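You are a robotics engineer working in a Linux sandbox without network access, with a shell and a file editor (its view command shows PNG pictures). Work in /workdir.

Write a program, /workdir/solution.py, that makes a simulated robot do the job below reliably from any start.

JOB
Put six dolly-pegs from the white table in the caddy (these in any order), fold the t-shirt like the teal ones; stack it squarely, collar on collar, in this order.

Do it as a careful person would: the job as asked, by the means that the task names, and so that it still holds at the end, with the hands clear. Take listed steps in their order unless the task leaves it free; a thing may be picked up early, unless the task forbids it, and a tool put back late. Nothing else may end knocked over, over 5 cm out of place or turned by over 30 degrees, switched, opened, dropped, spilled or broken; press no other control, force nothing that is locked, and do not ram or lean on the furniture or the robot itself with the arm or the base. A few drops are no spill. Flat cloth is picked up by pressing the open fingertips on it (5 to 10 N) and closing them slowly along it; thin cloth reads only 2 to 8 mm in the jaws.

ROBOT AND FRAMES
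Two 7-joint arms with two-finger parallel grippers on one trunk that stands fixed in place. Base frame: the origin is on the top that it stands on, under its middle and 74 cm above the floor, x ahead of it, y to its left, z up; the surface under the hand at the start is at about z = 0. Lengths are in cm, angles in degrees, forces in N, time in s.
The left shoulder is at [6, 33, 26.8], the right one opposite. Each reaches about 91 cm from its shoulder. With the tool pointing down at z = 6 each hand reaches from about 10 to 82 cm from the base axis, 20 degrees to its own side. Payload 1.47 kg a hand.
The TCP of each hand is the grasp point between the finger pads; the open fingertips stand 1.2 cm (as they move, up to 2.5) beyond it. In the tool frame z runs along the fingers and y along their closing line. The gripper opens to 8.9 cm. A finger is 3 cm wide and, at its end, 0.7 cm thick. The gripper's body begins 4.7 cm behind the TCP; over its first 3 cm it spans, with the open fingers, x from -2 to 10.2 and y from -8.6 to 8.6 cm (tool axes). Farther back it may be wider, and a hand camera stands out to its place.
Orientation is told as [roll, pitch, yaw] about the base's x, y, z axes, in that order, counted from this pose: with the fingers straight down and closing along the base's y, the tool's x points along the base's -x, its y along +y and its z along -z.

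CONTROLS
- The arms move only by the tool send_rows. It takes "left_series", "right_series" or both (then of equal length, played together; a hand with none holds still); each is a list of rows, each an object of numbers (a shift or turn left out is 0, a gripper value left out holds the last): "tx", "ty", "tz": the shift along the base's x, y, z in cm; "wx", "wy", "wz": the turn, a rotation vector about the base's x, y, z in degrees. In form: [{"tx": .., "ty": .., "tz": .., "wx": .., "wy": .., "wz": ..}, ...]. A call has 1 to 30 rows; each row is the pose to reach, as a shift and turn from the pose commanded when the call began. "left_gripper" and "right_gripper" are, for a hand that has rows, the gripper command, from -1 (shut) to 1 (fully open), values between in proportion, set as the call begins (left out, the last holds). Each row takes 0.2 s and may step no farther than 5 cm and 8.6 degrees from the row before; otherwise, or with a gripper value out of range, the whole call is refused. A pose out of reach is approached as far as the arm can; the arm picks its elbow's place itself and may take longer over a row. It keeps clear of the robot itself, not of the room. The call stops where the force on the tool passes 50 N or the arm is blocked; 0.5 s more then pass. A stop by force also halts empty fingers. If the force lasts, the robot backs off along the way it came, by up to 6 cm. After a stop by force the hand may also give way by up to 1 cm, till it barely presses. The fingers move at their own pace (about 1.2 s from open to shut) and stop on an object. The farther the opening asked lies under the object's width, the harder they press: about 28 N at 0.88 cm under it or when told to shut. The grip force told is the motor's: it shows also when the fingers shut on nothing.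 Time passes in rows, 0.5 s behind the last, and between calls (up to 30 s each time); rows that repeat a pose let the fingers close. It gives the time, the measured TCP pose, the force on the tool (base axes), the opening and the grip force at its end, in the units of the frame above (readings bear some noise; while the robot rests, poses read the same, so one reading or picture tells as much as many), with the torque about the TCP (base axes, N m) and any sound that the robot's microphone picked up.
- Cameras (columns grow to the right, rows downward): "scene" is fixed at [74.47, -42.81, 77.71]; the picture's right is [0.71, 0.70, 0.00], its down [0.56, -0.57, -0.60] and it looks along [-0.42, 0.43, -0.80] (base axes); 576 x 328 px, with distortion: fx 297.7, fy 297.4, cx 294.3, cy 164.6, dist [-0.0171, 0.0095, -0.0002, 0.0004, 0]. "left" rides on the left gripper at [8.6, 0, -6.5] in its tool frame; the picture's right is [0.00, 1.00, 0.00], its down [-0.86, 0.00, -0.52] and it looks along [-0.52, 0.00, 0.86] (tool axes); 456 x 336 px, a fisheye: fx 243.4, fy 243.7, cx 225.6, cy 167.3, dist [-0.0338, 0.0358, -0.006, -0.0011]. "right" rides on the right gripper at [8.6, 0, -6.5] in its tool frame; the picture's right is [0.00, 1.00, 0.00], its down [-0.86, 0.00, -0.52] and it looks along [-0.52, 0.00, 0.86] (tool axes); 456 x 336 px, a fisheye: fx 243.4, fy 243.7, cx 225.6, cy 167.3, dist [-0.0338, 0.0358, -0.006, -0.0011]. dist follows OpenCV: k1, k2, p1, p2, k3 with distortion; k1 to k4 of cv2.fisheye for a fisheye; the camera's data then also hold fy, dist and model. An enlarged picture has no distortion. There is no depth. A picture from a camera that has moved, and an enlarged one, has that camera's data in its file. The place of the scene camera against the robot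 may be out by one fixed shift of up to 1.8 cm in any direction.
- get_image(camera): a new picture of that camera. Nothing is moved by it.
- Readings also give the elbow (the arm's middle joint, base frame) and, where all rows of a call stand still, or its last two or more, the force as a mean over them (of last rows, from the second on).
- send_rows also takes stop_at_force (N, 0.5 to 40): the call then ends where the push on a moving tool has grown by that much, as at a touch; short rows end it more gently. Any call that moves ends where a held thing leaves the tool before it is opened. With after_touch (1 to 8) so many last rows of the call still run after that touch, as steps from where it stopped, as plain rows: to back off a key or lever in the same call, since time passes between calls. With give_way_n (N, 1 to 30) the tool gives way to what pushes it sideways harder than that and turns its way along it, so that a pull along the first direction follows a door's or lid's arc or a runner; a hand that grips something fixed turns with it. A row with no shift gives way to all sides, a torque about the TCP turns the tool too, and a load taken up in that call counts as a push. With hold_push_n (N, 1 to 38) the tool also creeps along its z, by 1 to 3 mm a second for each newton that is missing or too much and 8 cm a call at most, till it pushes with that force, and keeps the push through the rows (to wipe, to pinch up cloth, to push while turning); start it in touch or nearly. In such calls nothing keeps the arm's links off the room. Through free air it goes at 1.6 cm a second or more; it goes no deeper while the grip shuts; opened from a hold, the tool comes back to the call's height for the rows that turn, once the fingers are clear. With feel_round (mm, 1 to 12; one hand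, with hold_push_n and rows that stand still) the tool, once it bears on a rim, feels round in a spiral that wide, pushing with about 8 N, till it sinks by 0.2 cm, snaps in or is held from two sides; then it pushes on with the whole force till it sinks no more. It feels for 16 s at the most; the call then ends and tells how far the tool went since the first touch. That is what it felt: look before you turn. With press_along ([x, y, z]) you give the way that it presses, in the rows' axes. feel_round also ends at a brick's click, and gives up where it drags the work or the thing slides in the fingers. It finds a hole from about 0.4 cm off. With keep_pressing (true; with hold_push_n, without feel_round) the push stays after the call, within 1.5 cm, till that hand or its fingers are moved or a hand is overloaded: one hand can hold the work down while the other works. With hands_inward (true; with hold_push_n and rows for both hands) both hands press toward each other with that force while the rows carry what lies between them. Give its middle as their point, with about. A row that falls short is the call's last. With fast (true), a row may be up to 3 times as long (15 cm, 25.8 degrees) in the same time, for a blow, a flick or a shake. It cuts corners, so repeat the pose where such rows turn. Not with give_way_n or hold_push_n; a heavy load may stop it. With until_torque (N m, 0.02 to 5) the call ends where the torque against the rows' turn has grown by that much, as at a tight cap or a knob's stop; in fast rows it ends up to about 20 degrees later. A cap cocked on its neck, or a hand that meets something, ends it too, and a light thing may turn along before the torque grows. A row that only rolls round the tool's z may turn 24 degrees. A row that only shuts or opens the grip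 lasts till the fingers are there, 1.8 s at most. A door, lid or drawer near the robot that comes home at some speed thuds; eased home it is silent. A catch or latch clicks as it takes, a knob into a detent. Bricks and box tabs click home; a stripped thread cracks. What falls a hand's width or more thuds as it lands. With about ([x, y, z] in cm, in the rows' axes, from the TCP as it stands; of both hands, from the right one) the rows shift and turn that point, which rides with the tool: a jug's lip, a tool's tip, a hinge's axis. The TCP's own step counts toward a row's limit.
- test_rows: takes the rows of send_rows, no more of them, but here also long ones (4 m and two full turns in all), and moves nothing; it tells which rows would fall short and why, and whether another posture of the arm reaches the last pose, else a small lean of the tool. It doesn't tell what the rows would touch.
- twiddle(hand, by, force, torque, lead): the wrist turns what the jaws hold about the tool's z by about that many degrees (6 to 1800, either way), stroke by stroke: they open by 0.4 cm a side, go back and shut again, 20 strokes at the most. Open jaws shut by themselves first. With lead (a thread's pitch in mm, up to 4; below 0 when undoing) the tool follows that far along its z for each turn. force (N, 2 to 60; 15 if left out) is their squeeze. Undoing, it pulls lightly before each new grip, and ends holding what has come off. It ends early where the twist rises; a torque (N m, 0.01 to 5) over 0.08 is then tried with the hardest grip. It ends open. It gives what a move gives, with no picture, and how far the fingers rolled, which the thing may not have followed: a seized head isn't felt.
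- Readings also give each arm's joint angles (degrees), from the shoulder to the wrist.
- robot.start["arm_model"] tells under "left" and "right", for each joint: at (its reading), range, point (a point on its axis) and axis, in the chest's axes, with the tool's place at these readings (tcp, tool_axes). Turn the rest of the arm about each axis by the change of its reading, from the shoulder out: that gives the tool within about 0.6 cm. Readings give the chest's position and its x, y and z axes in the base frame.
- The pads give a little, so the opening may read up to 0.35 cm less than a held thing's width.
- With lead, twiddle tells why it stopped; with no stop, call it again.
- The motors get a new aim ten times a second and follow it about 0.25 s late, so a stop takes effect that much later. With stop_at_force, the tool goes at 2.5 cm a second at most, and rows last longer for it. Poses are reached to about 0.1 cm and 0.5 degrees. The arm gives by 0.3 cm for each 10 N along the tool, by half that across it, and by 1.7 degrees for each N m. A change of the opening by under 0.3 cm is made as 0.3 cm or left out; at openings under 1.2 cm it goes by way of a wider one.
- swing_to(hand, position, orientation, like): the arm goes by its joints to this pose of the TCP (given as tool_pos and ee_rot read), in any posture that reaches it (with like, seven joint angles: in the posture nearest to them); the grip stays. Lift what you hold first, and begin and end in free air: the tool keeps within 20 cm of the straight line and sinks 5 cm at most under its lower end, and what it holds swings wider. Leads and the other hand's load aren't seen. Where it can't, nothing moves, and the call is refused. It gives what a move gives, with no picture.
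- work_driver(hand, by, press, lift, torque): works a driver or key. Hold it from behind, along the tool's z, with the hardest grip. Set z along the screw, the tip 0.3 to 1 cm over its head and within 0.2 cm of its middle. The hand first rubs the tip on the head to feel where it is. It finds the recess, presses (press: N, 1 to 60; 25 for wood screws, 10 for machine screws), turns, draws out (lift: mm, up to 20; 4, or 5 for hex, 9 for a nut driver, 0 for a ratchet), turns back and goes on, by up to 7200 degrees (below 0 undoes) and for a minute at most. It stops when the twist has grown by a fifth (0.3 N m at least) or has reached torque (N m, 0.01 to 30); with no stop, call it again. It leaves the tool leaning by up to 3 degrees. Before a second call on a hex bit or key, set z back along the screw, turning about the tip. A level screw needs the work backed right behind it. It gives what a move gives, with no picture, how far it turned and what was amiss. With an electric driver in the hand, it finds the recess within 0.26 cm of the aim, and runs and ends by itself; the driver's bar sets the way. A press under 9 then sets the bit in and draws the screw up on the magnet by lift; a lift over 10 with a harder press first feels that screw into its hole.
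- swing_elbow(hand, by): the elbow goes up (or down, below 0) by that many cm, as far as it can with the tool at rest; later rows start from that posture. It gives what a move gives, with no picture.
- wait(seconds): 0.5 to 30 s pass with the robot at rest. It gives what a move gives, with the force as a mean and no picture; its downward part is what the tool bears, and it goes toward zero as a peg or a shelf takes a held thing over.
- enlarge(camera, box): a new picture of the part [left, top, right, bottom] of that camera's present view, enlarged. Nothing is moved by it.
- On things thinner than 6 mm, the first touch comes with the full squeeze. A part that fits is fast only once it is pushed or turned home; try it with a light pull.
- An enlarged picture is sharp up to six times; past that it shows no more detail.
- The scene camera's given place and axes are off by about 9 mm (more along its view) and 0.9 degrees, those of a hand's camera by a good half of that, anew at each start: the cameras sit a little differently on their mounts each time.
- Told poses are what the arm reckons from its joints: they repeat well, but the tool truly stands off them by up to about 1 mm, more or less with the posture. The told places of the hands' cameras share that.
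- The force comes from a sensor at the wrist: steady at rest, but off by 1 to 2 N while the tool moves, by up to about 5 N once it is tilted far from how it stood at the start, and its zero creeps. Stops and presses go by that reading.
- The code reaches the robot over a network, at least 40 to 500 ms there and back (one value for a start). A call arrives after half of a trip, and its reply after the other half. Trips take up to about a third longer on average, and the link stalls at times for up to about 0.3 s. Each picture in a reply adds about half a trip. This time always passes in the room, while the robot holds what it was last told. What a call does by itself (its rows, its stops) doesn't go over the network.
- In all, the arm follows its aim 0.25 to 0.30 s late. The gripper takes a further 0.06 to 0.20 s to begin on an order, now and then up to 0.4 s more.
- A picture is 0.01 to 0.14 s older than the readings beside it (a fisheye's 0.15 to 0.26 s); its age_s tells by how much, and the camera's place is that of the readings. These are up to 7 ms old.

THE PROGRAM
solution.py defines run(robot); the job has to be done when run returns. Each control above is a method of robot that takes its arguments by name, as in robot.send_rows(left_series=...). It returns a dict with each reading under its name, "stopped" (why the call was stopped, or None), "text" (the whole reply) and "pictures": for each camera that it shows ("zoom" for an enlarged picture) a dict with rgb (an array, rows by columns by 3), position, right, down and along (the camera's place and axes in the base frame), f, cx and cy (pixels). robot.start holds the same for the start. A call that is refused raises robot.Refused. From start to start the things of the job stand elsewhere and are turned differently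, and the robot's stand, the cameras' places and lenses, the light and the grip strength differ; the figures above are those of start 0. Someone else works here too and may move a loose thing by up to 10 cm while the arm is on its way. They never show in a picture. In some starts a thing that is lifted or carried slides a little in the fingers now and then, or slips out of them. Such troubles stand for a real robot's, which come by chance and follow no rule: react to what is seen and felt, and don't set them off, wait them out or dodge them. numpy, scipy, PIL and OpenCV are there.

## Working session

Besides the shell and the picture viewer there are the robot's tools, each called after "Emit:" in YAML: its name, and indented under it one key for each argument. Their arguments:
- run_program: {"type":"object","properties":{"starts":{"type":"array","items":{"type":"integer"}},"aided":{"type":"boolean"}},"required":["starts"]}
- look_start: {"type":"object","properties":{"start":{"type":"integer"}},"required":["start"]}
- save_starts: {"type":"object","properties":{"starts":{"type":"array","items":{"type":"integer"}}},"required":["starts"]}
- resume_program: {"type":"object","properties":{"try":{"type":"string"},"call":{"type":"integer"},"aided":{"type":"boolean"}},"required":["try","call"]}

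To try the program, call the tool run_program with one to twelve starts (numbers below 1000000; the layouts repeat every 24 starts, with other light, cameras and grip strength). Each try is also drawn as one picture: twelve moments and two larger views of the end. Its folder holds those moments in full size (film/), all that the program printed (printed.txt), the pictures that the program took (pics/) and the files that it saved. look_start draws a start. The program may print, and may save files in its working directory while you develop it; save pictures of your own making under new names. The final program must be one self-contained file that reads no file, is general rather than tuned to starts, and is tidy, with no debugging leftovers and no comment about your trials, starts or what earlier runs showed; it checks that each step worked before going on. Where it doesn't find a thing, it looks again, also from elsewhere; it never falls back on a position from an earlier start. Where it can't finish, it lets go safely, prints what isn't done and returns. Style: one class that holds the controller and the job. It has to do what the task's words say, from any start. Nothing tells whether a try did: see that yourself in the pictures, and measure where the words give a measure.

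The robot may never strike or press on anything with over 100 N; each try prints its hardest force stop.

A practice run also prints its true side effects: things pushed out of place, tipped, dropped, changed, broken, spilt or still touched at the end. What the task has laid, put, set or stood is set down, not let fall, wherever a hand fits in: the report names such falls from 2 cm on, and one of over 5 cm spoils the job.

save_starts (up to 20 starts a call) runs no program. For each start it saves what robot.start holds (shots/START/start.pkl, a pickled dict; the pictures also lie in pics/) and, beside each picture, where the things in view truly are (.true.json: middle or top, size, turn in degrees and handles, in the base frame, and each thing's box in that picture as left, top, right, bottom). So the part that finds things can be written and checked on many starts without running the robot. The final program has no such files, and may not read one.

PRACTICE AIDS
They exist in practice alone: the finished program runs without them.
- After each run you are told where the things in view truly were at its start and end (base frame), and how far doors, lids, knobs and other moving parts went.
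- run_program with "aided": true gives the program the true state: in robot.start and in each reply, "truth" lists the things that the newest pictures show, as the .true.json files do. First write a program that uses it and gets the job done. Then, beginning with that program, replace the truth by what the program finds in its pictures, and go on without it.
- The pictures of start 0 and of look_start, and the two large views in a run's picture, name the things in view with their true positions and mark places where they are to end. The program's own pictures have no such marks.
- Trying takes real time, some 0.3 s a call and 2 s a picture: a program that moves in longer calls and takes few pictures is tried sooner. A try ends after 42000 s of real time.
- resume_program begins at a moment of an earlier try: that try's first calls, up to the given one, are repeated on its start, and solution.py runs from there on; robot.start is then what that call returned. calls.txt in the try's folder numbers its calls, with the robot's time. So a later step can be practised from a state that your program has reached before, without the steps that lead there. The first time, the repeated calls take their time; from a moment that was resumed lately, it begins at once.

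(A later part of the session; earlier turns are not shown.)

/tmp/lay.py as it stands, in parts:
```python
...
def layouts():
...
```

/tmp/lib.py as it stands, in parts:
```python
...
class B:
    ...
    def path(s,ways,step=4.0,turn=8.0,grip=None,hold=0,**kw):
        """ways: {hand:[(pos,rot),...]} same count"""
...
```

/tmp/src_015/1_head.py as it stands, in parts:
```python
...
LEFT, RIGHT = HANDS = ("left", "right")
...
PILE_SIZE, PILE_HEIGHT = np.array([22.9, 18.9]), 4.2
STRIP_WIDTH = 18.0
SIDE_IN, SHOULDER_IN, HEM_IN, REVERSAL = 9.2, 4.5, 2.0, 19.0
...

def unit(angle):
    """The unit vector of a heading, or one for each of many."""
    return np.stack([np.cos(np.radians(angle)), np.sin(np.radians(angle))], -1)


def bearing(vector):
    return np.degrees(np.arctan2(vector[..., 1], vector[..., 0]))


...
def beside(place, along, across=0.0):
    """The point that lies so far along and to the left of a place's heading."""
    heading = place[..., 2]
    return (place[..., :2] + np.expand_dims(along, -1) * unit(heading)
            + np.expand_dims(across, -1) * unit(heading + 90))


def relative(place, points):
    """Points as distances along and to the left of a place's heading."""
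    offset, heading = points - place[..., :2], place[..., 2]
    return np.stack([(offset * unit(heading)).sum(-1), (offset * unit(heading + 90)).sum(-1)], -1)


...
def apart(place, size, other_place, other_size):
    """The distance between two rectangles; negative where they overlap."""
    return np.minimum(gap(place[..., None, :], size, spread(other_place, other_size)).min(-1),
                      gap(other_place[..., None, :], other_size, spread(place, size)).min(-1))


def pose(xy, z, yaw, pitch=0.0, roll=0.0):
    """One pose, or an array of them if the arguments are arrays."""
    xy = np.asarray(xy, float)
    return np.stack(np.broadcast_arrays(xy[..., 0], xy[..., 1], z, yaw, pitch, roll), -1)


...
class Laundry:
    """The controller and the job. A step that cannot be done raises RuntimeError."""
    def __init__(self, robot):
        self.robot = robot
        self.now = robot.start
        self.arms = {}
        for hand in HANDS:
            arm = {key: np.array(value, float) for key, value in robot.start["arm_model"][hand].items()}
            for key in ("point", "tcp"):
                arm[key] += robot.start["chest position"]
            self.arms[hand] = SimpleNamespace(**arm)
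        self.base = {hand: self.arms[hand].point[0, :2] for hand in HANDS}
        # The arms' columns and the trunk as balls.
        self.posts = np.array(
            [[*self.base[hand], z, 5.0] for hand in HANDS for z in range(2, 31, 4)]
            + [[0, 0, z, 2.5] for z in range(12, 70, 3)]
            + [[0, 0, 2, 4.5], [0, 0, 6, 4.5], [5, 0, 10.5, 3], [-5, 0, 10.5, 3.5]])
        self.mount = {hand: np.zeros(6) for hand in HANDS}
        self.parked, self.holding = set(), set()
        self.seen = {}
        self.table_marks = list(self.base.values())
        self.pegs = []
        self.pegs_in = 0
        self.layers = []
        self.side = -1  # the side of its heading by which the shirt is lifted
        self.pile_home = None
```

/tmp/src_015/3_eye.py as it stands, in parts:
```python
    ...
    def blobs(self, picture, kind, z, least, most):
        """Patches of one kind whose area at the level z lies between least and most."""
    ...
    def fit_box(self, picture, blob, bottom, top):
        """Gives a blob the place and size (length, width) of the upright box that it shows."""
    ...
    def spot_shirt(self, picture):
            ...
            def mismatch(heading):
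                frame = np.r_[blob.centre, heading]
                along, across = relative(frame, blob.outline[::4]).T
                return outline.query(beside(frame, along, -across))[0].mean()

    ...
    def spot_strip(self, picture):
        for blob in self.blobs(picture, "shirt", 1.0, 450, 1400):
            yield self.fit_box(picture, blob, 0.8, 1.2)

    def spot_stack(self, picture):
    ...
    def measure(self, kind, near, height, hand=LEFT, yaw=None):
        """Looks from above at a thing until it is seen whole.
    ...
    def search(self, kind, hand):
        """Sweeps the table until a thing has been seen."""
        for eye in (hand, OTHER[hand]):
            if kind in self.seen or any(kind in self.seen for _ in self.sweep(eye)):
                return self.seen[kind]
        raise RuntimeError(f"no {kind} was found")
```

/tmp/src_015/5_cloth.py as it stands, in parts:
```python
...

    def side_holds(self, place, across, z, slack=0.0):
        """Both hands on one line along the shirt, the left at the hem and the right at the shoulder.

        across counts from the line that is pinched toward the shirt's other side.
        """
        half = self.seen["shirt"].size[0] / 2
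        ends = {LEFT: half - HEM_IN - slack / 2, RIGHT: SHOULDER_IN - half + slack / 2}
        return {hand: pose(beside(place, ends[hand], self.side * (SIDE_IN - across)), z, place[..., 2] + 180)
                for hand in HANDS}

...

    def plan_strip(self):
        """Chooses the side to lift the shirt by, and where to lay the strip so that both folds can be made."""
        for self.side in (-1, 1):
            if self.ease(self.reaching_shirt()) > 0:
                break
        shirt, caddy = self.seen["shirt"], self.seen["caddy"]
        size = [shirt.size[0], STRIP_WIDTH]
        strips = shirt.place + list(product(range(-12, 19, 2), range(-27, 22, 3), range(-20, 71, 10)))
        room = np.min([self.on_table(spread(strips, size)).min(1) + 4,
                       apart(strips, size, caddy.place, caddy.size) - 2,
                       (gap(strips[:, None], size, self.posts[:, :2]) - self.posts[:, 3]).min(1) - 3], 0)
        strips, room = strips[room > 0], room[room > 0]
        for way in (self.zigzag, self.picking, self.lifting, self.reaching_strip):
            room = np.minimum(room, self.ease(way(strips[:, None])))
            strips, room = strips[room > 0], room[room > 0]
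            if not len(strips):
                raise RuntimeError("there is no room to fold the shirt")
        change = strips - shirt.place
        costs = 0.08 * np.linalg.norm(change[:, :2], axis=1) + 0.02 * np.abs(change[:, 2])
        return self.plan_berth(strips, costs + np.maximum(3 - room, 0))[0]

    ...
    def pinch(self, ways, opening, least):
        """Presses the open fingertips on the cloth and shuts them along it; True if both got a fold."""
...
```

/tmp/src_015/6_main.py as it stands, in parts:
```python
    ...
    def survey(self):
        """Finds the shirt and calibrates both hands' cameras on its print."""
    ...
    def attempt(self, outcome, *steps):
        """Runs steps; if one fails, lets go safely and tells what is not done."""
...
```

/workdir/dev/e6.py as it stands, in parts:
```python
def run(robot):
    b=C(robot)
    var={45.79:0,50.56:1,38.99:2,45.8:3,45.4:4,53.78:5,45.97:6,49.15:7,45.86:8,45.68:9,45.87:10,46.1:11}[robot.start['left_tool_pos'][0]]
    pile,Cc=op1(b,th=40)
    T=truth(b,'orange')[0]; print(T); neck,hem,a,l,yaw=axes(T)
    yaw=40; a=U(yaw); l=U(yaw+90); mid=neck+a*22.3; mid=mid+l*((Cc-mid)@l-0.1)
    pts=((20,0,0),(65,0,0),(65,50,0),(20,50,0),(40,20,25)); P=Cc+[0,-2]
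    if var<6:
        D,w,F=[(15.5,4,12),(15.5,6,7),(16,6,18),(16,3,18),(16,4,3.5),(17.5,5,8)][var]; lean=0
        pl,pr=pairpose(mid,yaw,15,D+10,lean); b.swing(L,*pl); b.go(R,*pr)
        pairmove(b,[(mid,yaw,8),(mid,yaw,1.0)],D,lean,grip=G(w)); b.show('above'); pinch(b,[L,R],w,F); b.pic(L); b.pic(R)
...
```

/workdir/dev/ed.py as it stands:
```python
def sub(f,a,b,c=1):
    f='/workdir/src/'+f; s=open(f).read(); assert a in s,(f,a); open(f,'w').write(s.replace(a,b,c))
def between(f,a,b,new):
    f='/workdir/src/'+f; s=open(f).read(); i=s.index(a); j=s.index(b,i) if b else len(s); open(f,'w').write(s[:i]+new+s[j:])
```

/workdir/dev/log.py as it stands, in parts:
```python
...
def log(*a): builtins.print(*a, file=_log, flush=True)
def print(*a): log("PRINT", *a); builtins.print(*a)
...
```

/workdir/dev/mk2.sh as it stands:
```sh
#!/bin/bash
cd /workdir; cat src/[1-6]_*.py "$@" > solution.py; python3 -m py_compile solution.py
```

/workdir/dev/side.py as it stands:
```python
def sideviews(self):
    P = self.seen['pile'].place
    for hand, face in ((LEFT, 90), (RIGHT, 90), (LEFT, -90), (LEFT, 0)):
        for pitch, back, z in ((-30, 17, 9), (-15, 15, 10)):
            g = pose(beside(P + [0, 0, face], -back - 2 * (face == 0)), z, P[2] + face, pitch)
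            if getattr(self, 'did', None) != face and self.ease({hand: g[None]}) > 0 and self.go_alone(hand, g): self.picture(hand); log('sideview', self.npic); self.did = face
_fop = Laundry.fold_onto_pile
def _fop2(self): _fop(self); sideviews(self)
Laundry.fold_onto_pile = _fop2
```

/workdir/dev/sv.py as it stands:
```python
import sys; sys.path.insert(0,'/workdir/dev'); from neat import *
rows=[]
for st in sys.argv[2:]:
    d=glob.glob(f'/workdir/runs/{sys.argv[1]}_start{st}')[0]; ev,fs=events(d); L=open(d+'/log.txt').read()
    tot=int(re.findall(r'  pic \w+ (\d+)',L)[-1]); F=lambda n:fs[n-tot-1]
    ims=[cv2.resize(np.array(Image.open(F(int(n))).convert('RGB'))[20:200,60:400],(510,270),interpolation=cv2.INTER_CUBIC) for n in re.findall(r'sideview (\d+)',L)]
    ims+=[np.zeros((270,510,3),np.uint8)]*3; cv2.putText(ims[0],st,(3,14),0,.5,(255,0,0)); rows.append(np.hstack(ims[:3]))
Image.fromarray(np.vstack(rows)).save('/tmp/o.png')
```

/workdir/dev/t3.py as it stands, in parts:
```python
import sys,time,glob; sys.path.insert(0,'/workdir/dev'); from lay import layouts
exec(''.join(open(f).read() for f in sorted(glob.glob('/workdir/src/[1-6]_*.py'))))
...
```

```bash
cd /workdir; PYTHONPATH=dev python3 - <<'E'
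from ed import *
between('5_cloth.py','    def side_holds','    def plan_strip','''    def side_holds(self, place, over, z, slack=0.0):
        """Both hands on one line along the shirt, the left at the hem and the right at the shoulder.

        over runs from 0 at the strip's near edge, where the shirt is pinched, to 1 at its far edge.
        """
        half = self.seen["shirt"].size[0] / 2
        ends = {LEFT: half - HEM_IN - slack / 2, RIGHT: SHOULDER_IN - half + slack / 2}
        widths = {LEFT: STRIP_WIDTH + TAPER / 2, RIGHT: STRIP_WIDTH - TAPER / 2}
        return {hand: pose(beside(place, ends[hand], self.side * widths[hand] * (0.5 - over)),
                           z + over * (widths[hand] - STRIP_WIDTH), place[..., 2] + 180) for hand in HANDS}

    def middle_holds(self, place, along, z, slack=0.0, twist=0.0):
        """Both hands on one line across the strip, one at either edge; the right one slants, for its reach."""
        half = (self.seen["strip"].waist if "strip" in self.seen else STRIP_WIDTH) / 2 - slack / 2
        sine = np.sin(np.radians(self.slant))
        return {LEFT: pose(beside(place, along, half - EDGE_IN), z, place[..., 2] - 90, twist - SPLAY),
                RIGHT: pose(beside(place, along, EDGE_IN + SLANT_IN * sine - half), z + 1.2 * sine,
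                            place[..., 2] - 90, self.slant - twist)}

    def leaning(self, holds, floor=0.0):
        """Fills in both hands' ways and rolls each wrist toward the middle of its arm's reach.

        The hands roll about the line between them, which leaves the cloth smooth, and only
        well above the floor.
        """
        ways = {}
        for hand, corners in holds.items():
            count = corners.shape[-2]
            ticks = np.linspace(0, count - 1, 3 * count - 2)
            way = np.maximum(1 - np.abs(ticks[:, None] - np.arange(count)), 0) @ corners
            offset = way[..., :2] - self.base[hand]
            lean = np.interp(np.linalg.norm(offset, axis=-1), LEAN_RADII, (LEAN, 0, 0, -LEAN))
            lean *= np.clip((way[..., 2] - floor - 1.5) / 10, 0, 1)
            way[..., 5] += lean * np.sin(np.radians(way[..., 3] - bearing(offset)))
            ways[hand] = way
        return ways

    def reaching_shirt(self):
        """The way down to one side of the spread shirt."""
        return self.leaning(self.side_holds(self.seen["shirt"].place, 0, np.array([13.7, 0.7])))

    def lifting(self, strip):
        """The way that lifts the shirt by its side until it hangs over the strip's place."""
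        shirt = self.seen["shirt"]
        places = shirt.place + (strip - shirt.place) * np.array([[0.05], [0.35], [1]])
        heights = np.array([10, 24, (shirt.size[1] + STRIP_WIDTH) / 2 + 0.8])
        return self.leaning(self.side_holds(places, np.array([0.1, 0.2, 0.2]), heights, -0.5))

    def zigzag(self, strip):
        """The way that lays the far sleeve down, turns back over it and ends on the near sleeve."""
        heights = np.array([(self.seen["shirt"].size[1] + STRIP_WIDTH) / 2 - 0.9, STRIP_WIDTH + 0.5, 1])
        return self.leaning(self.side_holds(strip, np.array([0.22, 1.03, 0.03]), heights, -0.5))

    def reaching_strip(self, strip):
        """The way down to the strip's middle, from poses that leave the hands well apart."""
        return self.leaning(self.middle_holds(strip, MIDDLE, np.array([14, 6, 1.2]), np.array([-12, 0, 0])))

    def picking(self, strip):
        """The way that lifts the strip by its middle."""
        heights = np.array([1.2, PILE_HEIGHT + LAY_HEIGHT[0]])
        return self.leaning(self.middle_holds(strip, MIDDLE, heights, np.array([0, TAUT]), np.array([0, TWIST])))

    def carrying(self, strip, pile):
        """The way that takes the hanging strip over the pile's collar end."""
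        places = np.linspace(strip + [*MIDDLE * unit(strip[2]), 0], pile + [*LAY_ALONG[0] * unit(pile[2]), 0], 3)
        return self.leaning(self.middle_holds(places, 0.0, PILE_HEIGHT + LAY_HEIGHT[0], TAUT, TWIST))

    def laying(self, pile):
        """The way that sets the hanging strip's ends on the pile's collar end and lays it over the pile."""
        holds = self.middle_holds(pile, np.array(LAY_ALONG), PILE_HEIGHT + np.array(LAY_HEIGHT), TAUT, TWIST)
        return self.leaning(holds, PILE_HEIGHT)

''')
between('1_head.py','STRIP_WIDTH = 18.0','\n\ndef unit','''STRIP_WIDTH, TAPER = 17.0, 1.5
SHOULDER_IN, HEM_IN = 4.5, 2.0
MIDDLE, EDGE_IN, SLANT_IN, MIDDLE_OPENING, TAUT, SPLAY, TWIST = 1.0, 1.4, 1.5, 5.0, -0.3, 0, 0
LAY_ALONG, LAY_HEIGHT = (-12.5, -11.5, 9.0), (22.8, 19.8, 1.8)
PINCH_FORCE, LEAN = 8, 38
LEAN_RADII = (20, 42, 50, 72)
''')
sub('1_head.py','        self.pile_home = None\n','        self.slant = 30\n        self.pile_home = None\n')
sub('3_eye.py','''        for blob in self.blobs(picture, "shirt", 1.0, 450, 1400):
            yield self.fit_box(picture, blob, 0.8, 1.2)
''','''        """The shirt with its sides folded under, centred on its waist."""
        for blob in self.blobs(picture, "shirt", 0.8, 450, 1400):
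            self.fit_box(picture, blob, 0.6, 1.0)
            along, across = relative(blob.place, blob.outline).T
            edges = [np.median(across[(np.abs(along) < 4) & (across * side > 0)]) for side in (-1, 1)]
            blob.place[:2], blob.waist = beside(blob.place, 0.0, np.mean(edges)), np.ptp(edges)
            yield blob
''')
E
python3 - <<'E'
import sys; sys.path.insert(0,'/workdir/dev'); import re,ast,glob
s=open('/workdir/dev/lay.py').read()
s=s.replace("    return out","""    out[18].update(pile=np.array([51.7,51.1,5]),caddy=np.array([9.2,-15.4,21.]))
    out[22].update(caddy=np.array([10.9,-16.5,69.]))
    out[23].update(pile=np.array([39.5,62,-3]),caddy=np.array([8.6,-16.4,82.]))
    return out""")
open('/workdir/dev/lay.py','w').write(s)
from lay import layouts
print({s:L['st']['left_tool_pos'][:2] for s,L in layouts().items()})
E
cat > dev/t4.py <<'E'
import sys,subprocess
ps=[subprocess.Popen(['python3','/workdir/dev/t3.py',*map(str,range(k,24,2))],stdout=subprocess.PIPE,text=True,env={'OMP_NUM_THREADS':'1','OPENBLAS_NUM_THREADS':'1','PATH':'/usr/bin:/usr/local/bin'} and None) for k in (0,1)]
import re
for l in sorted((l for p in ps for l in p.stdout),key=lambda l:int(l.split()[0])): print(re.sub(r'\.(?=[ \]])| +(?= )|(?<=\[) +| ease| t .*','',l.strip()))
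E
OPENBLAS_NUM_THREADS=1 python3 dev/t4.py
```

```text
{0: [45.97, 5.41], 1: [46.2, -2.58], 2: [45.23, 9.5], 3: [45.88, 5.79], 4: [45.86, 6.17], 5: [45.8, 6.58], 6: [38.99, 3.98], 7: [45.68, 7.28], 8: [38.53, 6.58], 9: [46.1, 3.78], 10: [45.79, 6.73], 11: [49.15, 1.13], 12: [46.06, 4.26], 13: [51.79, 2.43], 14: [46.19, 2.71], 15: [50.56, 6.54], 16: [53.78, 2.99], 17: [49.72, -0.87], 18: [54.22, 1.76], 19: [46.26, 1.84], 20: [45.4, 9.07], 21: [46.19, -2.78], 22: [45.87, 5.81], 23: [46.28, -0.8]}
0 shirt [41 24 -0] strip [39 18 10] pile [44 63 -5] berth [40 45 -12] gap 4.7 grip 4.7 lift 3.4 zig 4.7 pick 3.5 lay 3.8 carry 3.6 push 10.0 back 0.0
1 shirt [47 16 -3] strip [43 16 7] pile [37 59 25] berth [40 41 3] gap 5.8 grip 4.3 lift 3.8 zig 5.0 pick 3.5 lay 3.2 carry 3.8 push 11.7 back 0.0
2 shirt [41 24 -0] strip [39 18 10] pile [43 63 7] berth [41 46 -15] gap 4.6 grip 4.7 lift 3.4 zig 4.7 pick 3.5 lay 3.8 carry 3.8 push 12.5 back 0.0
3 shirt [46 24 -0] strip [42 15 -0] pile [47 64 33] berth [46 38 1] gap 4.2 grip 4.4 lift 3.2 zig 3.3 pick 3.5 lay 3.0 carry 4.2 push 14.2 back 0.0
4 shirt [48 19 1] strip [42 16 1] pile [53 60 -15] berth [46 44 -15] gap 5.9 grip 4.4 lift 3.7 zig 3.5 pick 3.5 lay 3.3 carry 4.0 push 9.2 back 0.0
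5 shirt [41 24 -0] strip [37 9 -0] pile [49 63 33] berth [51 34 -3] gap 6.0 grip 4.7 lift 2.9 zig 4.2 pick 3.5 lay 3.8 carry 4.0 push 14.9 back 0.0
6 shirt [39 24 -1] strip [39 21 9] pile [38 62 -12] berth [35 48 -6] gap 5.9 grip 4.7 lift 3.1 zig 4.4 pick 3.5 lay 3.1 carry 2.6 push 6.2 back 0.0
7 shirt [46 23 -1] strip [44 20 9] pile [33 67 18] berth [37 46 -7] gap 6.2 grip 3.9 lift 3.3 zig 4.9 pick 3.5 lay 3.2 carry 3.1 push 11.9 back 0.0
8 shirt [43 24 2] strip [43 18 2] pile [37 64 18] berth [39 43 1] gap 6.7 grip 5.0 lift 3.5 zig 3.7 pick 3.5 lay 3.1 carry 3.1 push 11.5 back 0.0
9 shirt [40 19 -3] strip [38 7 -3] pile [53 63 29] berth [53 33 -7] gap 7.7 grip 5.2 lift 4.2 zig 3.9 pick 3.5 lay 3.8 carry 3.9 push 12.4 back 0.0
10 shirt [41 25 1] strip [41 22 11] pile [35 65 10] berth [35 47 -4] gap 4.5 grip 4.9 lift 3.8 zig 5.2 pick 3.5 lay 2.8 carry 2.6 push 11.3 back 0.0
11 shirt [46 19 -0] strip [44 19 10] pile [42 64 -9] berth [38 46 -9] gap 6.4 grip 4.5 lift 3.6 zig 5.2 pick 3.5 lay 3.6 carry 3.7 push 8.2 back 0.0
12 shirt [46 19 -0] strip [40 10 -0] pile [57 56 2] berth [53 38 -20] gap 6.6 grip 4.5 lift 3.9 zig 3.0 pick 3.5 lay 3.8 carry 3.8 push 10.3 back 0.0
13 shirt [45 19 2] strip [41 13 2] pile [55 63 -7] berth [50 40 -17] gap 4.9 grip 5.7 lift 4.3 zig 3.6 pick 3.5 lay 3.8 carry 4.0 push 7.2 back 0.0
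14 shirt [35 16 3] strip [35 16 3] pile [31 63 0] berth [32 48 0] gap 13.2 grip 6.8 lift 6.6 zig 3.6 pick 3.5 lay 2.4 carry 1.2 push 7.1 back 0.0
15 shirt [46 19 -0] strip [42 16 -0] pile [47 58 -20] berth [41 44 -20] gap 6.2 grip 4.4 lift 3.3 zig 3.2 pick 3.5 lay 3.8 carry 3.8 push 7.4 back 0.0
16 shirt [40 19 1] strip [40 13 1] pile [47 62 27] berth [47 38 -2] gap 5.9 grip 6.8 lift 4.7 zig 3.4 pick 3.5 lay 2.8 carry 4.1 push 16.1 back 0.0
17 there is no room to fold the shirt onto the pile
18 shirt [40 11 -1] strip [40 11 -1] pile [52 51 5] berth [50 36 -7] gap 5.2 grip 8.5 lift 4.4 zig 2.9 pick 3.5 lay 3.6 carry 4.0 push 16.5 back 0.0
19 shirt [39 20 -10] strip [37 14 20] pile [27 65 26] berth [36 40 15] gap 4.5 grip 2.9 lift 3.0 zig 6.0 pick 3.5 lay 2.7 carry 3.0 push 6.6 back 0.0
20 shirt [46 19 -0] strip [42 16 -0] pile [49 60 2] berth [46 42 -12] gap 5.4 grip 4.5 lift 3.3 zig 3.2 pick 3.5 lay 3.8 carry 4.3 push 13.8 back 0.0
21 shirt [31 -6 -0] strip [33 -15 -0] pile [32 38 -13] berth [39 21 9] gap 16.4 grip 1.0 lift 2.9 zig 3.0 pick 2.7 lay 2.4 carry 0.0 push 1.1 back 0.0
22 shirt [40 21 2] strip [38 18 2] pile [47 64 -11] berth [43 43 -11] gap 4.9 grip 5.9 lift 3.0 zig 3.0 pick 3.5 lay 3.8 carry 4.2 push 8.5 back 0.0
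23 shirt [36 17 4] strip [36 17 4] pile [40 62 -3] berth [38 47 -9] gap 8.8 grip 7.8 lift 5.8 zig 3.0 pick 3.5 lay 3.2 carry 2.8 push 9.4 back 0.0
```

```bash
cd /workdir; cat > dev/var.py <<'E'
_KEYS = {0: [45.97, 5.41], 1: [46.2, -2.58], 2: [45.23, 9.5], 3: [45.88, 5.79], 4: [45.86, 6.17], 5: [45.8, 6.58], 6: [38.99, 3.98], 7: [45.68, 7.28], 8: [38.53, 6.58], 9: [46.1, 3.78], 10: [45.79, 6.73], 11: [49.15, 1.13], 12: [46.06, 4.26], 13: [51.79, 2.43], 14: [46.19, 2.71], 15: [50.56, 6.54], 16: [53.78, 2.99], 17: [49.72, -0.87], 18: [54.22, 1.76], 19: [46.26, 1.84], 20: [45.4, 9.07], 21: [46.19, -2.78], 22: [45.87, 5.81], 23: [46.28, -0.8]}
def zoom(J, centre, half):
    p = J.robot.start['pictures']['scene']
    d = np.array(centre) - p['position']; z = d @ p['along']; u, v = p['f'] * (d @ p['right']) / z + p['cx'], p['f'] * (d @ p['down']) / z + p['cy']; h = min(p['f'] * half / z, 150)
    u, v = np.clip(u, h, 575 - h), np.clip(v, h * .6, 327 - h * .6)
    J.robot.enlarge(camera='scene', box=[int(u - h), int(v - h * .6), int(u + h), int(v + h * .6)]); J.npic += 1; log('  pic zoom', J.npic); log('zoomview', J.npic)
_lay = Laundry.laying
_carry2 = Laundry.carry
def _c2(self, ways):
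    if 'strip' in self.seen and ways[LEFT][0, 2] > 20 and ways[LEFT][-1, 2] < 10:
        c = (ways[LEFT][0, :3] + ways[RIGHT][0, :3]) / 2; zoom(self, [c[0], c[1], 15], 24)
    _carry2(self, ways)
Laundry.carry = _c2
def _work(self):
    layout = min(_KEYS, key=lambda k: np.linalg.norm(np.subtract(_KEYS[k], self.robot.start['left_tool_pos'][:2])))
    v = VARIANTS.get(layout, {}); globals().update(v); log('variant', layout, v)
    if 'SLANT' in v: self.slant = v['SLANT']
    self.survey(); self.measure("caddy", self.search("caddy", RIGHT).centre, 34, RIGHT); self.table_marks += [p.centre for p in self.pegs] + [np.array([55., -25])]
    self.attempt("folding", self.fold_sides, self.fetch_pile, self.fold_onto_pile)
Laundry.work = _work
E
cat > /tmp/v.py <<'E'
VARIANTS = {}
for i, lay in enumerate([3, 6, 13, 23, 8, 16, 11, 1, 4, 7, 15, 20]):
    w, t = [(17.2, 0), (17.2, 1.6), (16.4, 1.6), (17.0, 3.2)][i // 3]
    VARIANTS[lay] = dict(STRIP_WIDTH=w, TAPER=t, **[dict(TWIST=0), dict(TWIST=7), dict(TWIST=0, TAUT=0.4)][i % 3])
E
bash dev/mk2.sh dev/log.py dev/side.py dev/var.py /tmp/v.py; python3 - <<'E'
s=open('/workdir/dev/sv.py').read()
s=s.replace("[20:200,60:400],(510,270)","[125:225,100:356][::-1,::-1],(512,200)").replace("ims+=[np.zeros((270,510,3),np.uint8)]*3;","ims=([cv2.resize(np.array(Image.open(F(int(n))).convert('RGB')),(356,200),interpolation=cv2.INTER_AREA) for n in re.findall(r'zoomview (\\d+)',L)]+[np.zeros((200,356,3),np.uint8)])[:1]+ims+[np.zeros((200,512,3),np.uint8)]*3;")
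s=s.replace("Image.fromarray(np.vstack(rows)).save","rows=[cv2.resize(r,None,fx=.7,fy=.7,interpolation=cv2.INTER_AREA) for r in rows]; rows+=[rows[0]*0]*(len(rows)%2)\nImage.fromarray(np.vstack([np.hstack(rows[i:i+2]) for i in range(0,len(rows),2)])).save")
open('/workdir/dev/sv.py','w').write(s)
E
```

```text
(no output)
```

Emit:
run_program:
  starts: [3,6,13,23,8,16,11,1,4,7,15,20]

```text
start 3: the program ran to its end; ended at 221 s after 98 calls; force stops 0; side effects: tee pile was pushed out of place; picture: runs/017_start3/film.png
truly, at the start (base frame, cm): dolly-peg middle [8.3, -23.1, 0.8], turned -137.0 degrees; caddy top [24.9, -8.3, 0.4], turned 170.0 degrees; dolly-peg middle [53.5, -20.6, 0.8], turned -109.0 degrees; dolly-peg middle [45.9, -2.8, 0.8], turned 120.0 degrees; dolly-peg middle [43.3, -24.4, 0.8], turned -82.0 degrees; dolly-peg middle [33.2, -32.9, 0.8], turned 170.0 degrees; dolly-peg middle [55.8, -30.5, 0.8], turned -104.0 degrees; small orange t-shirt middle [45.4, 24.0, 0.2], its own corners (two of the hem, then the upper outer ends) [[68.5, 7.3, 0.2], [68.6, 40.6, 0.2], [33.9, 49.2, 0.3], [33.9, -1.2, 0.3]], the middle of its top edge [25.1, 24.0, 0.2], 100% lying open; caddy middle [24.9, -8.3, 2.5], turned 170.0 degrees
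truly, at the end (base frame, cm): dolly-peg middle [8.3, -23.1, 0.8], turned -137.0 degrees; caddy top [24.9, -8.3, 0.4], turned 170.0 degrees; dolly-peg middle [53.5, -20.6, 0.8], turned -109.0 degrees; dolly-peg middle [45.9, -2.8, 0.8], turned 120.0 degrees; dolly-peg middle [43.3, -24.4, 0.8], turned -82.0 degrees; dolly-peg middle [33.2, -32.9, 0.8], turned 170.0 degrees; dolly-peg middle [55.8, -30.5, 0.8], turned -104.0 degrees; small orange t-shirt middle [48.1, 34.4, 5.2], its own corners (two of the hem, then the upper outer ends) [[39.8, 24.0, 2.9], [39.0, 37.4, 5.3], [43.0, 32.5, 4.6], [40.9, 36.5, 5.6]], the middle of its top edge [36.8, 33.5, 4.3], 31% lying open; folded teal t-shirt middle [47.1, 35.2, 3.1], turned 92.0 degrees; folded teal t-shirt middle [46.2, 35.2, 1.0], turned 92.0 degrees

start 6: the program ran to its end; ended at 253 s after 114 calls; force stops 0; side effects: tee pile was pushed out of place; picture: runs/017_start6/film.png
truly, at the start (base frame, cm): dolly-peg middle [46.3, -32.3, 0.8], turned -93.0 degrees; caddy top [25.1, -29.2, 0.4], turned 94.0 degrees; dolly-peg middle [54.6, -13.1, 0.8], turned -83.0 degrees; dolly-peg middle [22.9, -14.5, 0.8], turned -42.0 degrees; dolly-peg middle [48.3, -23.2, 0.8], turned -134.0 degrees; dolly-peg middle [16.6, -6.0, 0.8], turned 41.0 degrees; dolly-peg middle [10.1, -18.5, 0.8], turned -45.0 degrees; small orange t-shirt middle [38.4, 24.0, 0.2], its own corners (two of the hem, then the upper outer ends) [[61.1, 6.8, 0.2], [62.0, 40.0, 0.2], [27.6, 49.5, 0.3], [26.3, -0.9, 0.3]], the middle of its top edge [18.1, 24.5, 0.2], 100% lying open; caddy middle [25.1, -29.2, 2.5], turned 94.0 degrees
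truly, at the end (base frame, cm): dolly-peg middle [46.3, -32.3, 0.8], turned -93.0 degrees; caddy top [25.1, -29.2, 0.4], turned 94.0 degrees; dolly-peg middle [54.6, -13.1, 0.8], turned -83.0 degrees; dolly-peg middle [22.9, -14.5, 0.8], turned -42.0 degrees; dolly-peg middle [48.3, -23.2, 0.8], turned -134.0 degrees; dolly-peg middle [16.6, -6.0, 0.8], turned 41.0 degrees; dolly-peg middle [10.1, -18.5, 0.8], turned -45.0 degrees; small orange t-shirt middle [36.8, 41.3, 5.3], its own corners (two of the hem, then the upper outer ends) [[28.4, 36.5, 4.9], [28.0, 47.1, 4.9], [31.5, 39.5, 4.7], [28.0, 41.4, 4.9]], the middle of its top edge [25.2, 41.5, 4.3], 31% lying open; folded teal t-shirt middle [35.9, 41.9, 3.1], turned 92.0 degrees; folded teal t-shirt middle [35.2, 41.9, 1.0], turned 92.0 degrees; caddy middle [25.1, -29.2, 2.5], turned 94.0 degrees; yellow pumpkin middle [-8.0, 68.0, 7.9], turned -75.0 degrees

start 13: the program ran to its end; ended at 160 s after 90 calls; force stops 0; side effects: tee pile was pushed out of place; picture: runs/017_start13/film.png
truly, at the start (base frame, cm): dolly-peg middle [22.4, -40.3, 0.8], turned -70.0 degrees; caddy top [34.1, -24.3, 0.4], turned -91.0 degrees; dolly-peg middle [62.5, -32.0, 0.8], turned 86.0 degrees; dolly-peg middle [50.2, -20.2, 0.8], turned 148.0 degrees; dolly-peg middle [20.5, -17.0, 0.8], turned -126.0 degrees; dolly-peg middle [54.2, -32.2, 0.8], turned 163.0 degrees; dolly-peg middle [48.5, -12.1, 0.8], turned -63.0 degrees; small orange t-shirt middle [44.3, 19.0, 0.2], its own corners (two of the hem, then the upper outer ends) [[68.0, 3.2, 0.2], [66.8, 36.4, 0.2], [31.9, 43.8, 0.3], [33.7, -6.7, 0.3]], the middle of its top edge [24.0, 18.2, 0.2], 100% lying open; caddy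 middle [34.1, -24.3, 2.5], turned -91.0 degrees
truly, at the end (base frame, cm): dolly-peg middle [22.4, -40.3, 0.8], turned -70.0 degrees; caddy top [34.1, -24.3, 0.4], turned -91.0 degrees; dolly-peg middle [62.5, -32.0, 0.8], turned 86.0 degrees; dolly-peg middle [50.2, -20.2, 0.8], turned 148.0 degrees; dolly-peg middle [20.5, -17.0, 0.8], turned -126.0 degrees; dolly-peg middle [54.2, -32.2, 0.8], turned 163.0 degrees; dolly-peg middle [48.5, -12.1, 0.8], turned -63.0 degrees; small orange t-shirt middle [50.6, 39.4, 5.6], its own corners (two of the hem, then the upper outer ends) [[40.5, 35.7, 4.5], [43.2, 45.3, 5.1], [45.1, 39.2, 4.6], [46.8, 46.1, 7.1]], the middle of its top edge [39.7, 42.0, 4.3], 28% lying open; folded teal t-shirt middle [49.7, 39.8, 3.1], turned 74.0 degrees; folded teal t-shirt middle [49.1, 40.6, 1.0], turned 74.0 degrees; caddy middle [34.1, -24.3, 2.5], turned -91.0 degrees

start 23: the program ran to its end; ended at 169 s after 97 calls; force stops 0; side effects: tee pile was pushed out of place; picture: runs/017_start23/film.png
truly, at the start (base frame, cm): dolly-peg middle [49.5, -31.9, 0.8], turned 75.0 degrees; caddy top [8.6, -16.4, 0.4], turned -98.0 degrees; dolly-peg middle [30.9, -15.4, 0.8], turned 19.0 degrees; dolly-peg middle [26.3, -24.6, 0.8], turned -36.0 degrees; dolly-peg middle [34.7, -27.7, 0.8], turned 78.0 degrees; dolly-peg middle [54.0, -8.5, 0.8], turned 91.0 degrees; dolly-peg middle [45.2, -22.5, 0.8], turned -173.0 degrees; small orange t-shirt middle [35.0, 17.3, 0.2], its own corners (two of the hem, then the upper outer ends) [[59.2, 2.1, 0.2], [57.0, 35.4, 0.2], [21.9, 41.7, 0.3], [25.2, -8.7, 0.3]], the middle of its top edge [14.7, 16.0, 0.2], 100% lying open
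truly, at the end (base frame, cm): dolly-peg middle [49.5, -31.9, 0.8], turned 75.0 degrees; caddy top [8.6, -16.4, 0.4], turned -98.0 degrees; dolly-peg middle [30.9, -15.4, 0.8], turned 19.0 degrees; dolly-peg middle [26.3, -24.6, 0.8], turned -36.0 degrees; dolly-peg middle [34.7, -27.7, 0.8], turned 78.0 degrees; dolly-peg middle [54.0, -8.5, 0.8], turned 91.0 degrees; dolly-peg middle [45.2, -22.5, 0.8], turned -173.0 degrees; small orange t-shirt middle [39.1, 47.3, 5.4], its own corners (two of the hem, then the upper outer ends) [[30.2, 42.5, 4.4], [31.1, 53.9, 4.7], [33.6, 45.8, 4.7], [32.2, 50.1, 5.5]], the middle of its top edge [27.9, 49.3, 4.3], 31% lying open; folded teal t-shirt middle [38.1, 47.8, 3.1], turned 83.0 degrees; folded teal t-shirt middle [37.2, 48.7, 1.0], turned 82.0 degrees

start 8: the program ran to its end; ended at 223 s after 120 calls; force stops 0; side effects: tee pile was pushed out of place; picture: runs/017_start8/film.png
truly, at the start (base frame, cm): dolly-peg middle [20.5, -27.6, 0.8], turned -44.0 degrees; caddy top [1.9, -16.1, 0.4], turned -110.0 degrees; dolly-peg middle [51.7, -4.3, 0.8], turned -145.0 degrees; dolly-peg middle [61.6, -24.9, 0.8], turned -94.0 degrees; dolly-peg middle [41.3, -19.5, 0.8], turned 151.0 degrees; dolly-peg middle [26.9, -19.2, 0.8], turned -93.0 degrees; dolly-peg middle [50.1, -31.5, 0.8], turned 56.0 degrees; small orange t-shirt middle [42.2, 23.9, 0.2], its own corners (two of the hem, then the upper outer ends) [[66.0, 8.2, 0.2], [64.6, 41.5, 0.2], [29.6, 48.6, 0.3], [31.8, -1.8, 0.3]], the middle of its top edge [21.9, 23.0, 0.2], 100% lying open
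truly, at the end (base frame, cm): dolly-peg middle [20.5, -27.6, 0.8], turned -44.0 degrees; caddy top [1.9, -16.1, 0.4], turned -110.0 degrees; dolly-peg middle [51.7, -4.3, 0.8], turned -145.0 degrees; dolly-peg middle [61.6, -24.9, 0.8], turned -94.0 degrees; dolly-peg middle [41.3, -19.5, 0.8], turned 151.0 degrees; dolly-peg middle [26.9, -19.2, 0.8], turned -93.0 degrees; dolly-peg middle [50.1, -31.5, 0.8], turned 56.0 degrees; small orange t-shirt middle [39.4, 43.7, 5.4], its own corners (two of the hem, then the upper outer ends) [[29.6, 35.0, 3.4], [31.8, 50.9, 5.6], [34.7, 43.3, 4.7], [33.8, 48.2, 5.6]], the middle of its top edge [28.0, 43.7, 4.3], 30% lying open; folded teal t-shirt middle [38.6, 44.1, 3.1], turned 86.0 degrees; folded teal t-shirt middle [38.3, 44.4, 1.0], turned 86.0 degrees

start 16: the program ran to its end; ended at 198 s after 110 calls; force stops 0; side effects: tee pile was pushed out of place; picture: runs/017_start16/film.png
truly, at the start (base frame, cm): dolly-peg middle [56.9, -24.2, 0.8], turned 99.0 degrees; caddy top [23.0, -33.0, 0.4], turned 109.0 degrees; dolly-peg middle [20.4, -16.8, 0.8], turned -105.0 degrees; dolly-peg middle [53.0, -35.4, 0.8], turned -29.0 degrees; dolly-peg middle [41.6, -23.9, 0.8], turned -161.0 degrees; dolly-peg middle [68.4, -10.6, 0.8], turned -127.0 degrees; dolly-peg middle [68.8, -27.3, 0.8], turned 36.0 degrees; small orange t-shirt middle [39.7, 18.6, 0.2], its own corners (two of the hem, then the upper outer ends) [[63.2, 2.5, 0.2], [62.5, 35.8, 0.2], [27.6, 43.5, 0.3], [28.8, -6.9, 0.3]], the middle of its top edge [19.4, 18.1, 0.2], 100% lying open; caddy middle [23.0, -33.0, 2.5], turned 109.0 degrees
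truly, at the end (base frame, cm): dolly-peg middle [56.9, -24.2, 0.8], turned 99.0 degrees; caddy top [23.0, -33.0, 0.4], turned 109.0 degrees; dolly-peg middle [20.4, -16.8, 0.8], turned -105.0 degrees; dolly-peg middle [53.0, -35.4, 0.8], turned -29.0 degrees; dolly-peg middle [41.6, -23.9, 0.8], turned -161.0 degrees; dolly-peg middle [68.4, -10.6, 0.8], turned -127.0 degrees; dolly-peg middle [68.8, -27.3, 0.8], turned 36.0 degrees; small orange t-shirt middle [49.1, 34.9, 5.3], its own corners (two of the hem, then the upper outer ends) [[40.8, 25.8, 4.7], [39.3, 39.3, 4.9], [44.0, 34.3, 4.6], [43.4, 38.6, 5.5]], the middle of its top edge [37.7, 33.7, 4.3], 30% lying open; folded teal t-shirt middle [48.0, 35.4, 3.1], turned 94.0 degrees; folded teal t-shirt middle [47.0, 35.3, 1.0], turned 93.0 degrees; caddy middle [23.0, -33.0, 2.5], turned 109.0 degrees

start 11: the program ran to its end; ended at 186 s after 101 calls; force stops 0; side effects: tee pile was pushed out of place; picture: runs/017_start11/film.png
truly, at the start (base frame, cm): dolly-peg middle [15.0, -19.3, 0.8], turned -9.0 degrees; caddy top [33.0, -22.1, 0.4], turned 93.0 degrees; dolly-peg middle [42.8, -10.3, 0.8], turned 83.0 degrees; dolly-peg middle [55.2, -7.6, 0.8], turned -45.0 degrees; dolly-peg middle [57.7, -24.8, 0.8], turned -136.0 degrees; dolly-peg middle [47.6, -22.6, 0.8], turned 42.0 degrees; dolly-peg middle [29.5, -38.5, 0.8], turned 15.0 degrees; small orange t-shirt middle [45.4, 19.0, 0.2], its own corners (two of the hem, then the upper outer ends) [[68.5, 2.3, 0.2], [68.5, 35.6, 0.2], [33.9, 44.2, 0.3], [33.9, -6.2, 0.3]], the middle of its top edge [25.1, 19.0, 0.2], 100% lying open; caddy middle [33.0, -22.1, 2.5], turned 93.0 degrees
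truly, at the end (base frame, cm): dolly-peg middle [15.0, -19.3, 0.8], turned -9.0 degrees; caddy top [33.0, -22.1, 0.4], turned 93.0 degrees; dolly-peg middle [42.8, -10.3, 0.8], turned 83.0 degrees; dolly-peg middle [55.2, -7.6, 0.8], turned -45.0 degrees; dolly-peg middle [57.7, -24.8, 0.8], turned -136.0 degrees; dolly-peg middle [47.6, -22.6, 0.8], turned 42.0 degrees; dolly-peg middle [29.5, -38.5, 0.8], turned 15.0 degrees; small orange t-shirt middle [37.0, 46.8, 5.5], its own corners (two of the hem, then the upper outer ends) [[29.5, 43.3, 5.4], [28.9, 51.6, 5.0], [31.7, 44.2, 4.7], [30.6, 51.7, 6.2]], the middle of its top edge [25.9, 48.1, 4.3], 28% lying open; folded teal t-shirt middle [36.3, 47.0, 3.1], turned 84.0 degrees; folded teal t-shirt middle [36.0, 47.9, 1.0], turned 83.0 degrees; yellow pumpkin middle [-3.0, 63.0, 7.9], turned -75.0 degrees

start 1: the program ran to its end; ended at 216 s after 102 calls; force stops 0; side effects: tee pile was pushed out of place; picture: runs/017_start1/film.png
truly, at the start (base frame, cm): dolly-peg middle [24.4, -37.5, 0.8], turned 129.0 degrees; caddy top [29.8, -21.9, 0.4], turned -87.0 degrees; dolly-peg middle [48.0, -25.6, 0.8], turned -155.0 degrees; dolly-peg middle [67.2, -26.4, 0.8], turned 165.0 degrees; dolly-peg middle [56.4, -40.4, 0.8], turned 94.0 degrees; dolly-peg middle [53.3, -32.8, 0.8], turned -90.0 degrees; dolly-peg middle [63.0, -14.9, 0.8], turned -48.0 degrees; small orange t-shirt middle [46.5, 16.4, 0.2], its own corners (two of the hem, then the upper outer ends) [[68.8, -1.4, 0.2], [70.5, 31.9, 0.2], [36.3, 42.2, 0.3], [33.8, -8.2, 0.3]], the middle of its top edge [26.2, 17.5, 0.2], 100% lying open; caddy middle [29.8, -21.9, 2.5], turned -87.0 degrees
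truly, at the end (base frame, cm): dolly-peg middle [24.4, -37.5, 0.8], turned 129.0 degrees; caddy top [29.8, -21.9, 0.4], turned -87.0 degrees; dolly-peg middle [48.0, -25.6, 0.8], turned -155.0 degrees; dolly-peg middle [67.2, -26.4, 0.8], turned 165.0 degrees; dolly-peg middle [56.4, -40.4, 0.8], turned 94.0 degrees; dolly-peg middle [53.3, -32.8, 0.8], turned -90.0 degrees; dolly-peg middle [63.0, -14.9, 0.8], turned -48.0 degrees; small orange t-shirt middle [36.9, 40.8, 5.4], its own corners (two of the hem, then the upper outer ends) [[28.8, 34.8, 5.1], [27.7, 42.4, 5.1], [32.5, 38.1, 4.6], [29.4, 43.5, 5.6]], the middle of its top edge [25.7, 40.1, 4.3], 29% lying open; folded teal t-shirt middle [36.3, 41.0, 3.1], turned 93.0 degrees; folded teal t-shirt middle [35.6, 41.0, 1.0], turned 92.0 degrees; yellow pumpkin middle [-3.0, 63.0, 7.9], turned -75.0 degrees

start 4: the program ran to its end; ended at 194 s after 94 calls; force stops 0; side effects: tee pile was pushed out of place; picture: runs/017_start4/film.png
truly, at the start (base frame, cm): dolly-peg middle [52.6, -33.0, 0.8], turned 123.0 degrees; caddy top [12.6, -12.8, 0.4], turned 169.0 degrees; dolly-peg middle [38.9, -29.3, 0.8], turned -18.0 degrees; dolly-peg middle [25.6, -20.9, 0.8], turned -9.0 degrees; dolly-peg middle [61.1, -11.1, 0.8], turned 41.0 degrees; dolly-peg middle [61.6, -35.4, 0.8], turned 165.0 degrees; dolly-peg middle [68.7, -22.1, 0.8], turned 17.0 degrees; small orange t-shirt middle [47.2, 19.4, 0.2], its own corners (two of the hem, then the upper outer ends) [[70.6, 3.1, 0.2], [70.0, 36.4, 0.2], [35.3, 44.4, 0.3], [36.2, -6.0, 0.3]], the middle of its top edge [26.9, 19.0, 0.2], 100% lying open; caddy middle [12.6, -12.8, 2.5], turned 169.0 degrees
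truly, at the end (base frame, cm): dolly-peg middle [52.6, -33.0, 0.8], turned 123.0 degrees; caddy top [12.6, -12.8, 0.4], turned 169.0 degrees; dolly-peg middle [38.9, -29.3, 0.8], turned -18.0 degrees; dolly-peg middle [25.6, -20.9, 0.8], turned -9.0 degrees; dolly-peg middle [61.1, -11.1, 0.8], turned 41.0 degrees; dolly-peg middle [61.6, -35.4, 0.8], turned 165.0 degrees; dolly-peg middle [68.7, -22.1, 0.8], turned 17.0 degrees; small orange t-shirt middle [48.2, 42.6, 5.5], its own corners (two of the hem, then the upper outer ends) [[40.2, 41.4, 5.6], [41.5, 49.9, 5.0], [42.1, 41.4, 5.0], [44.5, 48.9, 5.7]], the middle of its top edge [37.7, 46.2, 4.3], 27% lying open; folded teal t-shirt middle [47.6, 42.9, 3.1], turned 71.0 degrees; folded teal t-shirt middle [46.9, 43.4, 1.0], turned 69.0 degrees; yellow pumpkin middle [-3.0, 63.0, 7.9], turned -75.0 degrees; striped squash middle [-7.0, 43.0, 5.1], turned -35.0 degrees

start 7: the program ran to its end; ended at 168 s after 99 calls; force stops 0; side effects: tee pile was pushed out of place; picture: runs/017_start7/film.png
truly, at the start (base frame, cm): dolly-peg middle [52.8, -26.7, 0.8], turned 98.0 degrees; caddy top [14.7, -16.0, 0.4], turned 62.0 degrees; dolly-peg middle [63.3, -31.2, 0.8], turned 105.0 degrees; dolly-peg middle [29.1, -9.2, 0.8], turned -52.0 degrees; dolly-peg middle [46.3, -17.8, 0.8], turned 76.0 degrees; dolly-peg middle [67.2, -6.2, 0.8], turned -166.0 degrees; dolly-peg middle [59.7, -11.7, 0.8], turned -161.0 degrees; small orange t-shirt middle [45.5, 22.8, 0.2], its own corners (two of the hem, then the upper outer ends) [[68.3, 5.6, 0.2], [69.0, 38.9, 0.2], [34.6, 48.3, 0.3], [33.4, -2.2, 0.3]], the middle of its top edge [25.2, 23.3, 0.2], 100% lying open; caddy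 middle [14.7, -16.0, 2.5], turned 62.0 degrees
truly, at the end (base frame, cm): dolly-peg middle [52.8, -26.7, 0.8], turned 98.0 degrees; caddy top [14.7, -16.0, 0.4], turned 62.0 degrees; dolly-peg middle [63.3, -31.2, 0.8], turned 105.0 degrees; dolly-peg middle [29.1, -9.2, 0.8], turned -52.0 degrees; dolly-peg middle [46.3, -17.8, 0.8], turned 76.0 degrees; dolly-peg middle [67.2, -6.2, 0.8], turned -166.0 degrees; dolly-peg middle [59.7, -11.7, 0.8], turned -161.0 degrees; small orange t-shirt middle [37.8, 46.0, 5.2], its own corners (two of the hem, then the upper outer ends) [[27.3, 36.8, 3.6], [28.9, 49.9, 4.8], [33.5, 45.8, 4.6], [32.6, 50.6, 5.6]], the middle of its top edge [26.3, 47.2, 4.3], 31% lying open; folded teal t-shirt middle [36.9, 46.5, 3.1], turned 84.0 degrees; folded teal t-shirt middle [35.9, 47.3, 1.0], turned 84.0 degrees; yellow pumpkin middle [-3.0, 68.0, 7.9], turned -75.0 degrees

start 15: the program ran to its end; ended at 185 s after 101 calls; force stops 0; side effects: tee pile was pushed out of place; picture: runs/017_start15/film.png
truly, at the start (base frame, cm): dolly-peg middle [60.3, -28.8, 0.8], turned -86.0 degrees; caddy top [32.2, -15.2, 0.4], turned 87.0 degrees; dolly-peg middle [54.8, -4.5, 0.8], turned -20.0 degrees; dolly-peg middle [20.7, -38.3, 0.8], turned 157.0 degrees; dolly-peg middle [46.1, -23.2, 0.8], turned 0.0 degrees; dolly-peg middle [53.1, -34.3, 0.8], turned 9.0 degrees; dolly-peg middle [34.8, -40.2, 0.8], turned 81.0 degrees; small orange t-shirt middle [45.4, 19.0, 0.2], its own corners (two of the hem, then the upper outer ends) [[68.5, 2.3, 0.2], [68.6, 35.6, 0.2], [33.9, 44.2, 0.3], [33.9, -6.2, 0.3]], the middle of its top edge [25.1, 19.0, 0.2], 100% lying open; caddy middle [32.2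, -15.2, 2.5], turned 87.0 degrees
truly, at the end (base frame, cm): dolly-peg middle [60.3, -28.8, 0.8], turned -86.0 degrees; caddy top [32.2, -15.2, 0.4], turned 87.0 degrees; dolly-peg middle [54.8, -4.5, 0.8], turned -20.0 degrees; dolly-peg middle [20.7, -38.3, 0.8], turned 157.0 degrees; dolly-peg middle [46.1, -23.2, 0.8], turned 0.0 degrees; dolly-peg middle [53.1, -34.3, 0.8], turned 9.0 degrees; dolly-peg middle [34.8, -40.2, 0.8], turned 81.0 degrees; small orange t-shirt middle [39.8, 44.3, 5.3], its own corners (two of the hem, then the upper outer ends) [[28.8, 34.5, 2.8], [31.6, 50.2, 5.0], [34.4, 45.2, 4.6], [33.8, 48.0, 5.7]], the middle of its top edge [28.9, 45.6, 4.3], 30% lying open; folded teal t-shirt middle [38.7, 45.1, 3.1], turned 80.0 degrees; folded teal t-shirt middle [38.5, 46.1, 1.0], turned 79.0 degrees

start 20: the program ran to its end; ended at 212 s after 106 calls; force stops 0; side effects: tee pile was pushed out of place; picture: runs/017_start20/film.png
truly, at the start (base frame, cm): dolly-peg middle [52.2, -31.2, 0.8], turned 91.0 degrees; caddy top [38.7, -16.1, 0.4], turned -179.0 degrees; dolly-peg middle [8.9, -11.1, 0.8], turned 172.0 degrees; dolly-peg middle [53.3, -23.1, 0.8], turned -115.0 degrees; dolly-peg middle [65.6, -23.0, 0.8], turned -111.0 degrees; dolly-peg middle [52.5, -36.3, 0.8], turned 114.0 degrees; dolly-peg middle [63.6, -6.8, 0.8], turned 24.0 degrees; small orange t-shirt middle [45.4, 19.0, 0.2], its own corners (two of the hem, then the upper outer ends) [[68.5, 2.3, 0.2], [68.6, 35.6, 0.2], [33.9, 44.2, 0.3], [33.9, -6.2, 0.3]], the middle of its top edge [25.1, 19.0, 0.2], 100% lying open; caddy middle [38.7, -16.1, 2.5], turned -179.0 degrees
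truly, at the end (base frame, cm): dolly-peg middle [52.2, -31.2, 0.8], turned 91.0 degrees; caddy top [38.7, -16.1, 0.4], turned -179.0 degrees; dolly-peg middle [8.9, -11.1, 0.8], turned 172.0 degrees; dolly-peg middle [53.3, -23.1, 0.8], turned -115.0 degrees; dolly-peg middle [65.6, -23.0, 0.8], turned -111.0 degrees; dolly-peg middle [52.5, -36.3, 0.8], turned 114.0 degrees; dolly-peg middle [63.6, -6.8, 0.8], turned 24.0 degrees; small orange t-shirt middle [45.4, 41.8, 5.2], its own corners (two of the hem, then the upper outer ends) [[34.4, 33.3, 2.6], [37.2, 46.9, 4.8], [40.1, 41.7, 4.6], [38.6, 45.6, 5.5]], the middle of its top edge [34.1, 44.0, 4.3], 29% lying open; folded teal t-shirt middle [44.6, 42.6, 3.1], turned 79.0 degrees; folded teal t-shirt middle [44.4, 43.5, 1.0], turned 79.0 degrees
```

```bash
cd /workdir; cat runs/017_*/printed.txt; grep -c "^pinch.*False" runs/017_*/log.txt | tr '\n' ' '; python3 dev/neat.py 017 3 6 13 23 8 16 11 1 4 7 15 20
```

```text
runs/017_start1/log.txt:0 runs/017_start11/log.txt:0 runs/017_start13/log.txt:0 runs/017_start15/log.txt:0 runs/017_start16/log.txt:0 runs/017_start20/log.txt:0 runs/017_start23/log.txt:0 runs/017_start3/log.txt:0 runs/017_start4/log.txt:0 runs/017_start6/log.txt:0 runs/017_start7/log.txt:0 runs/017_start8/log.txt:0 
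```

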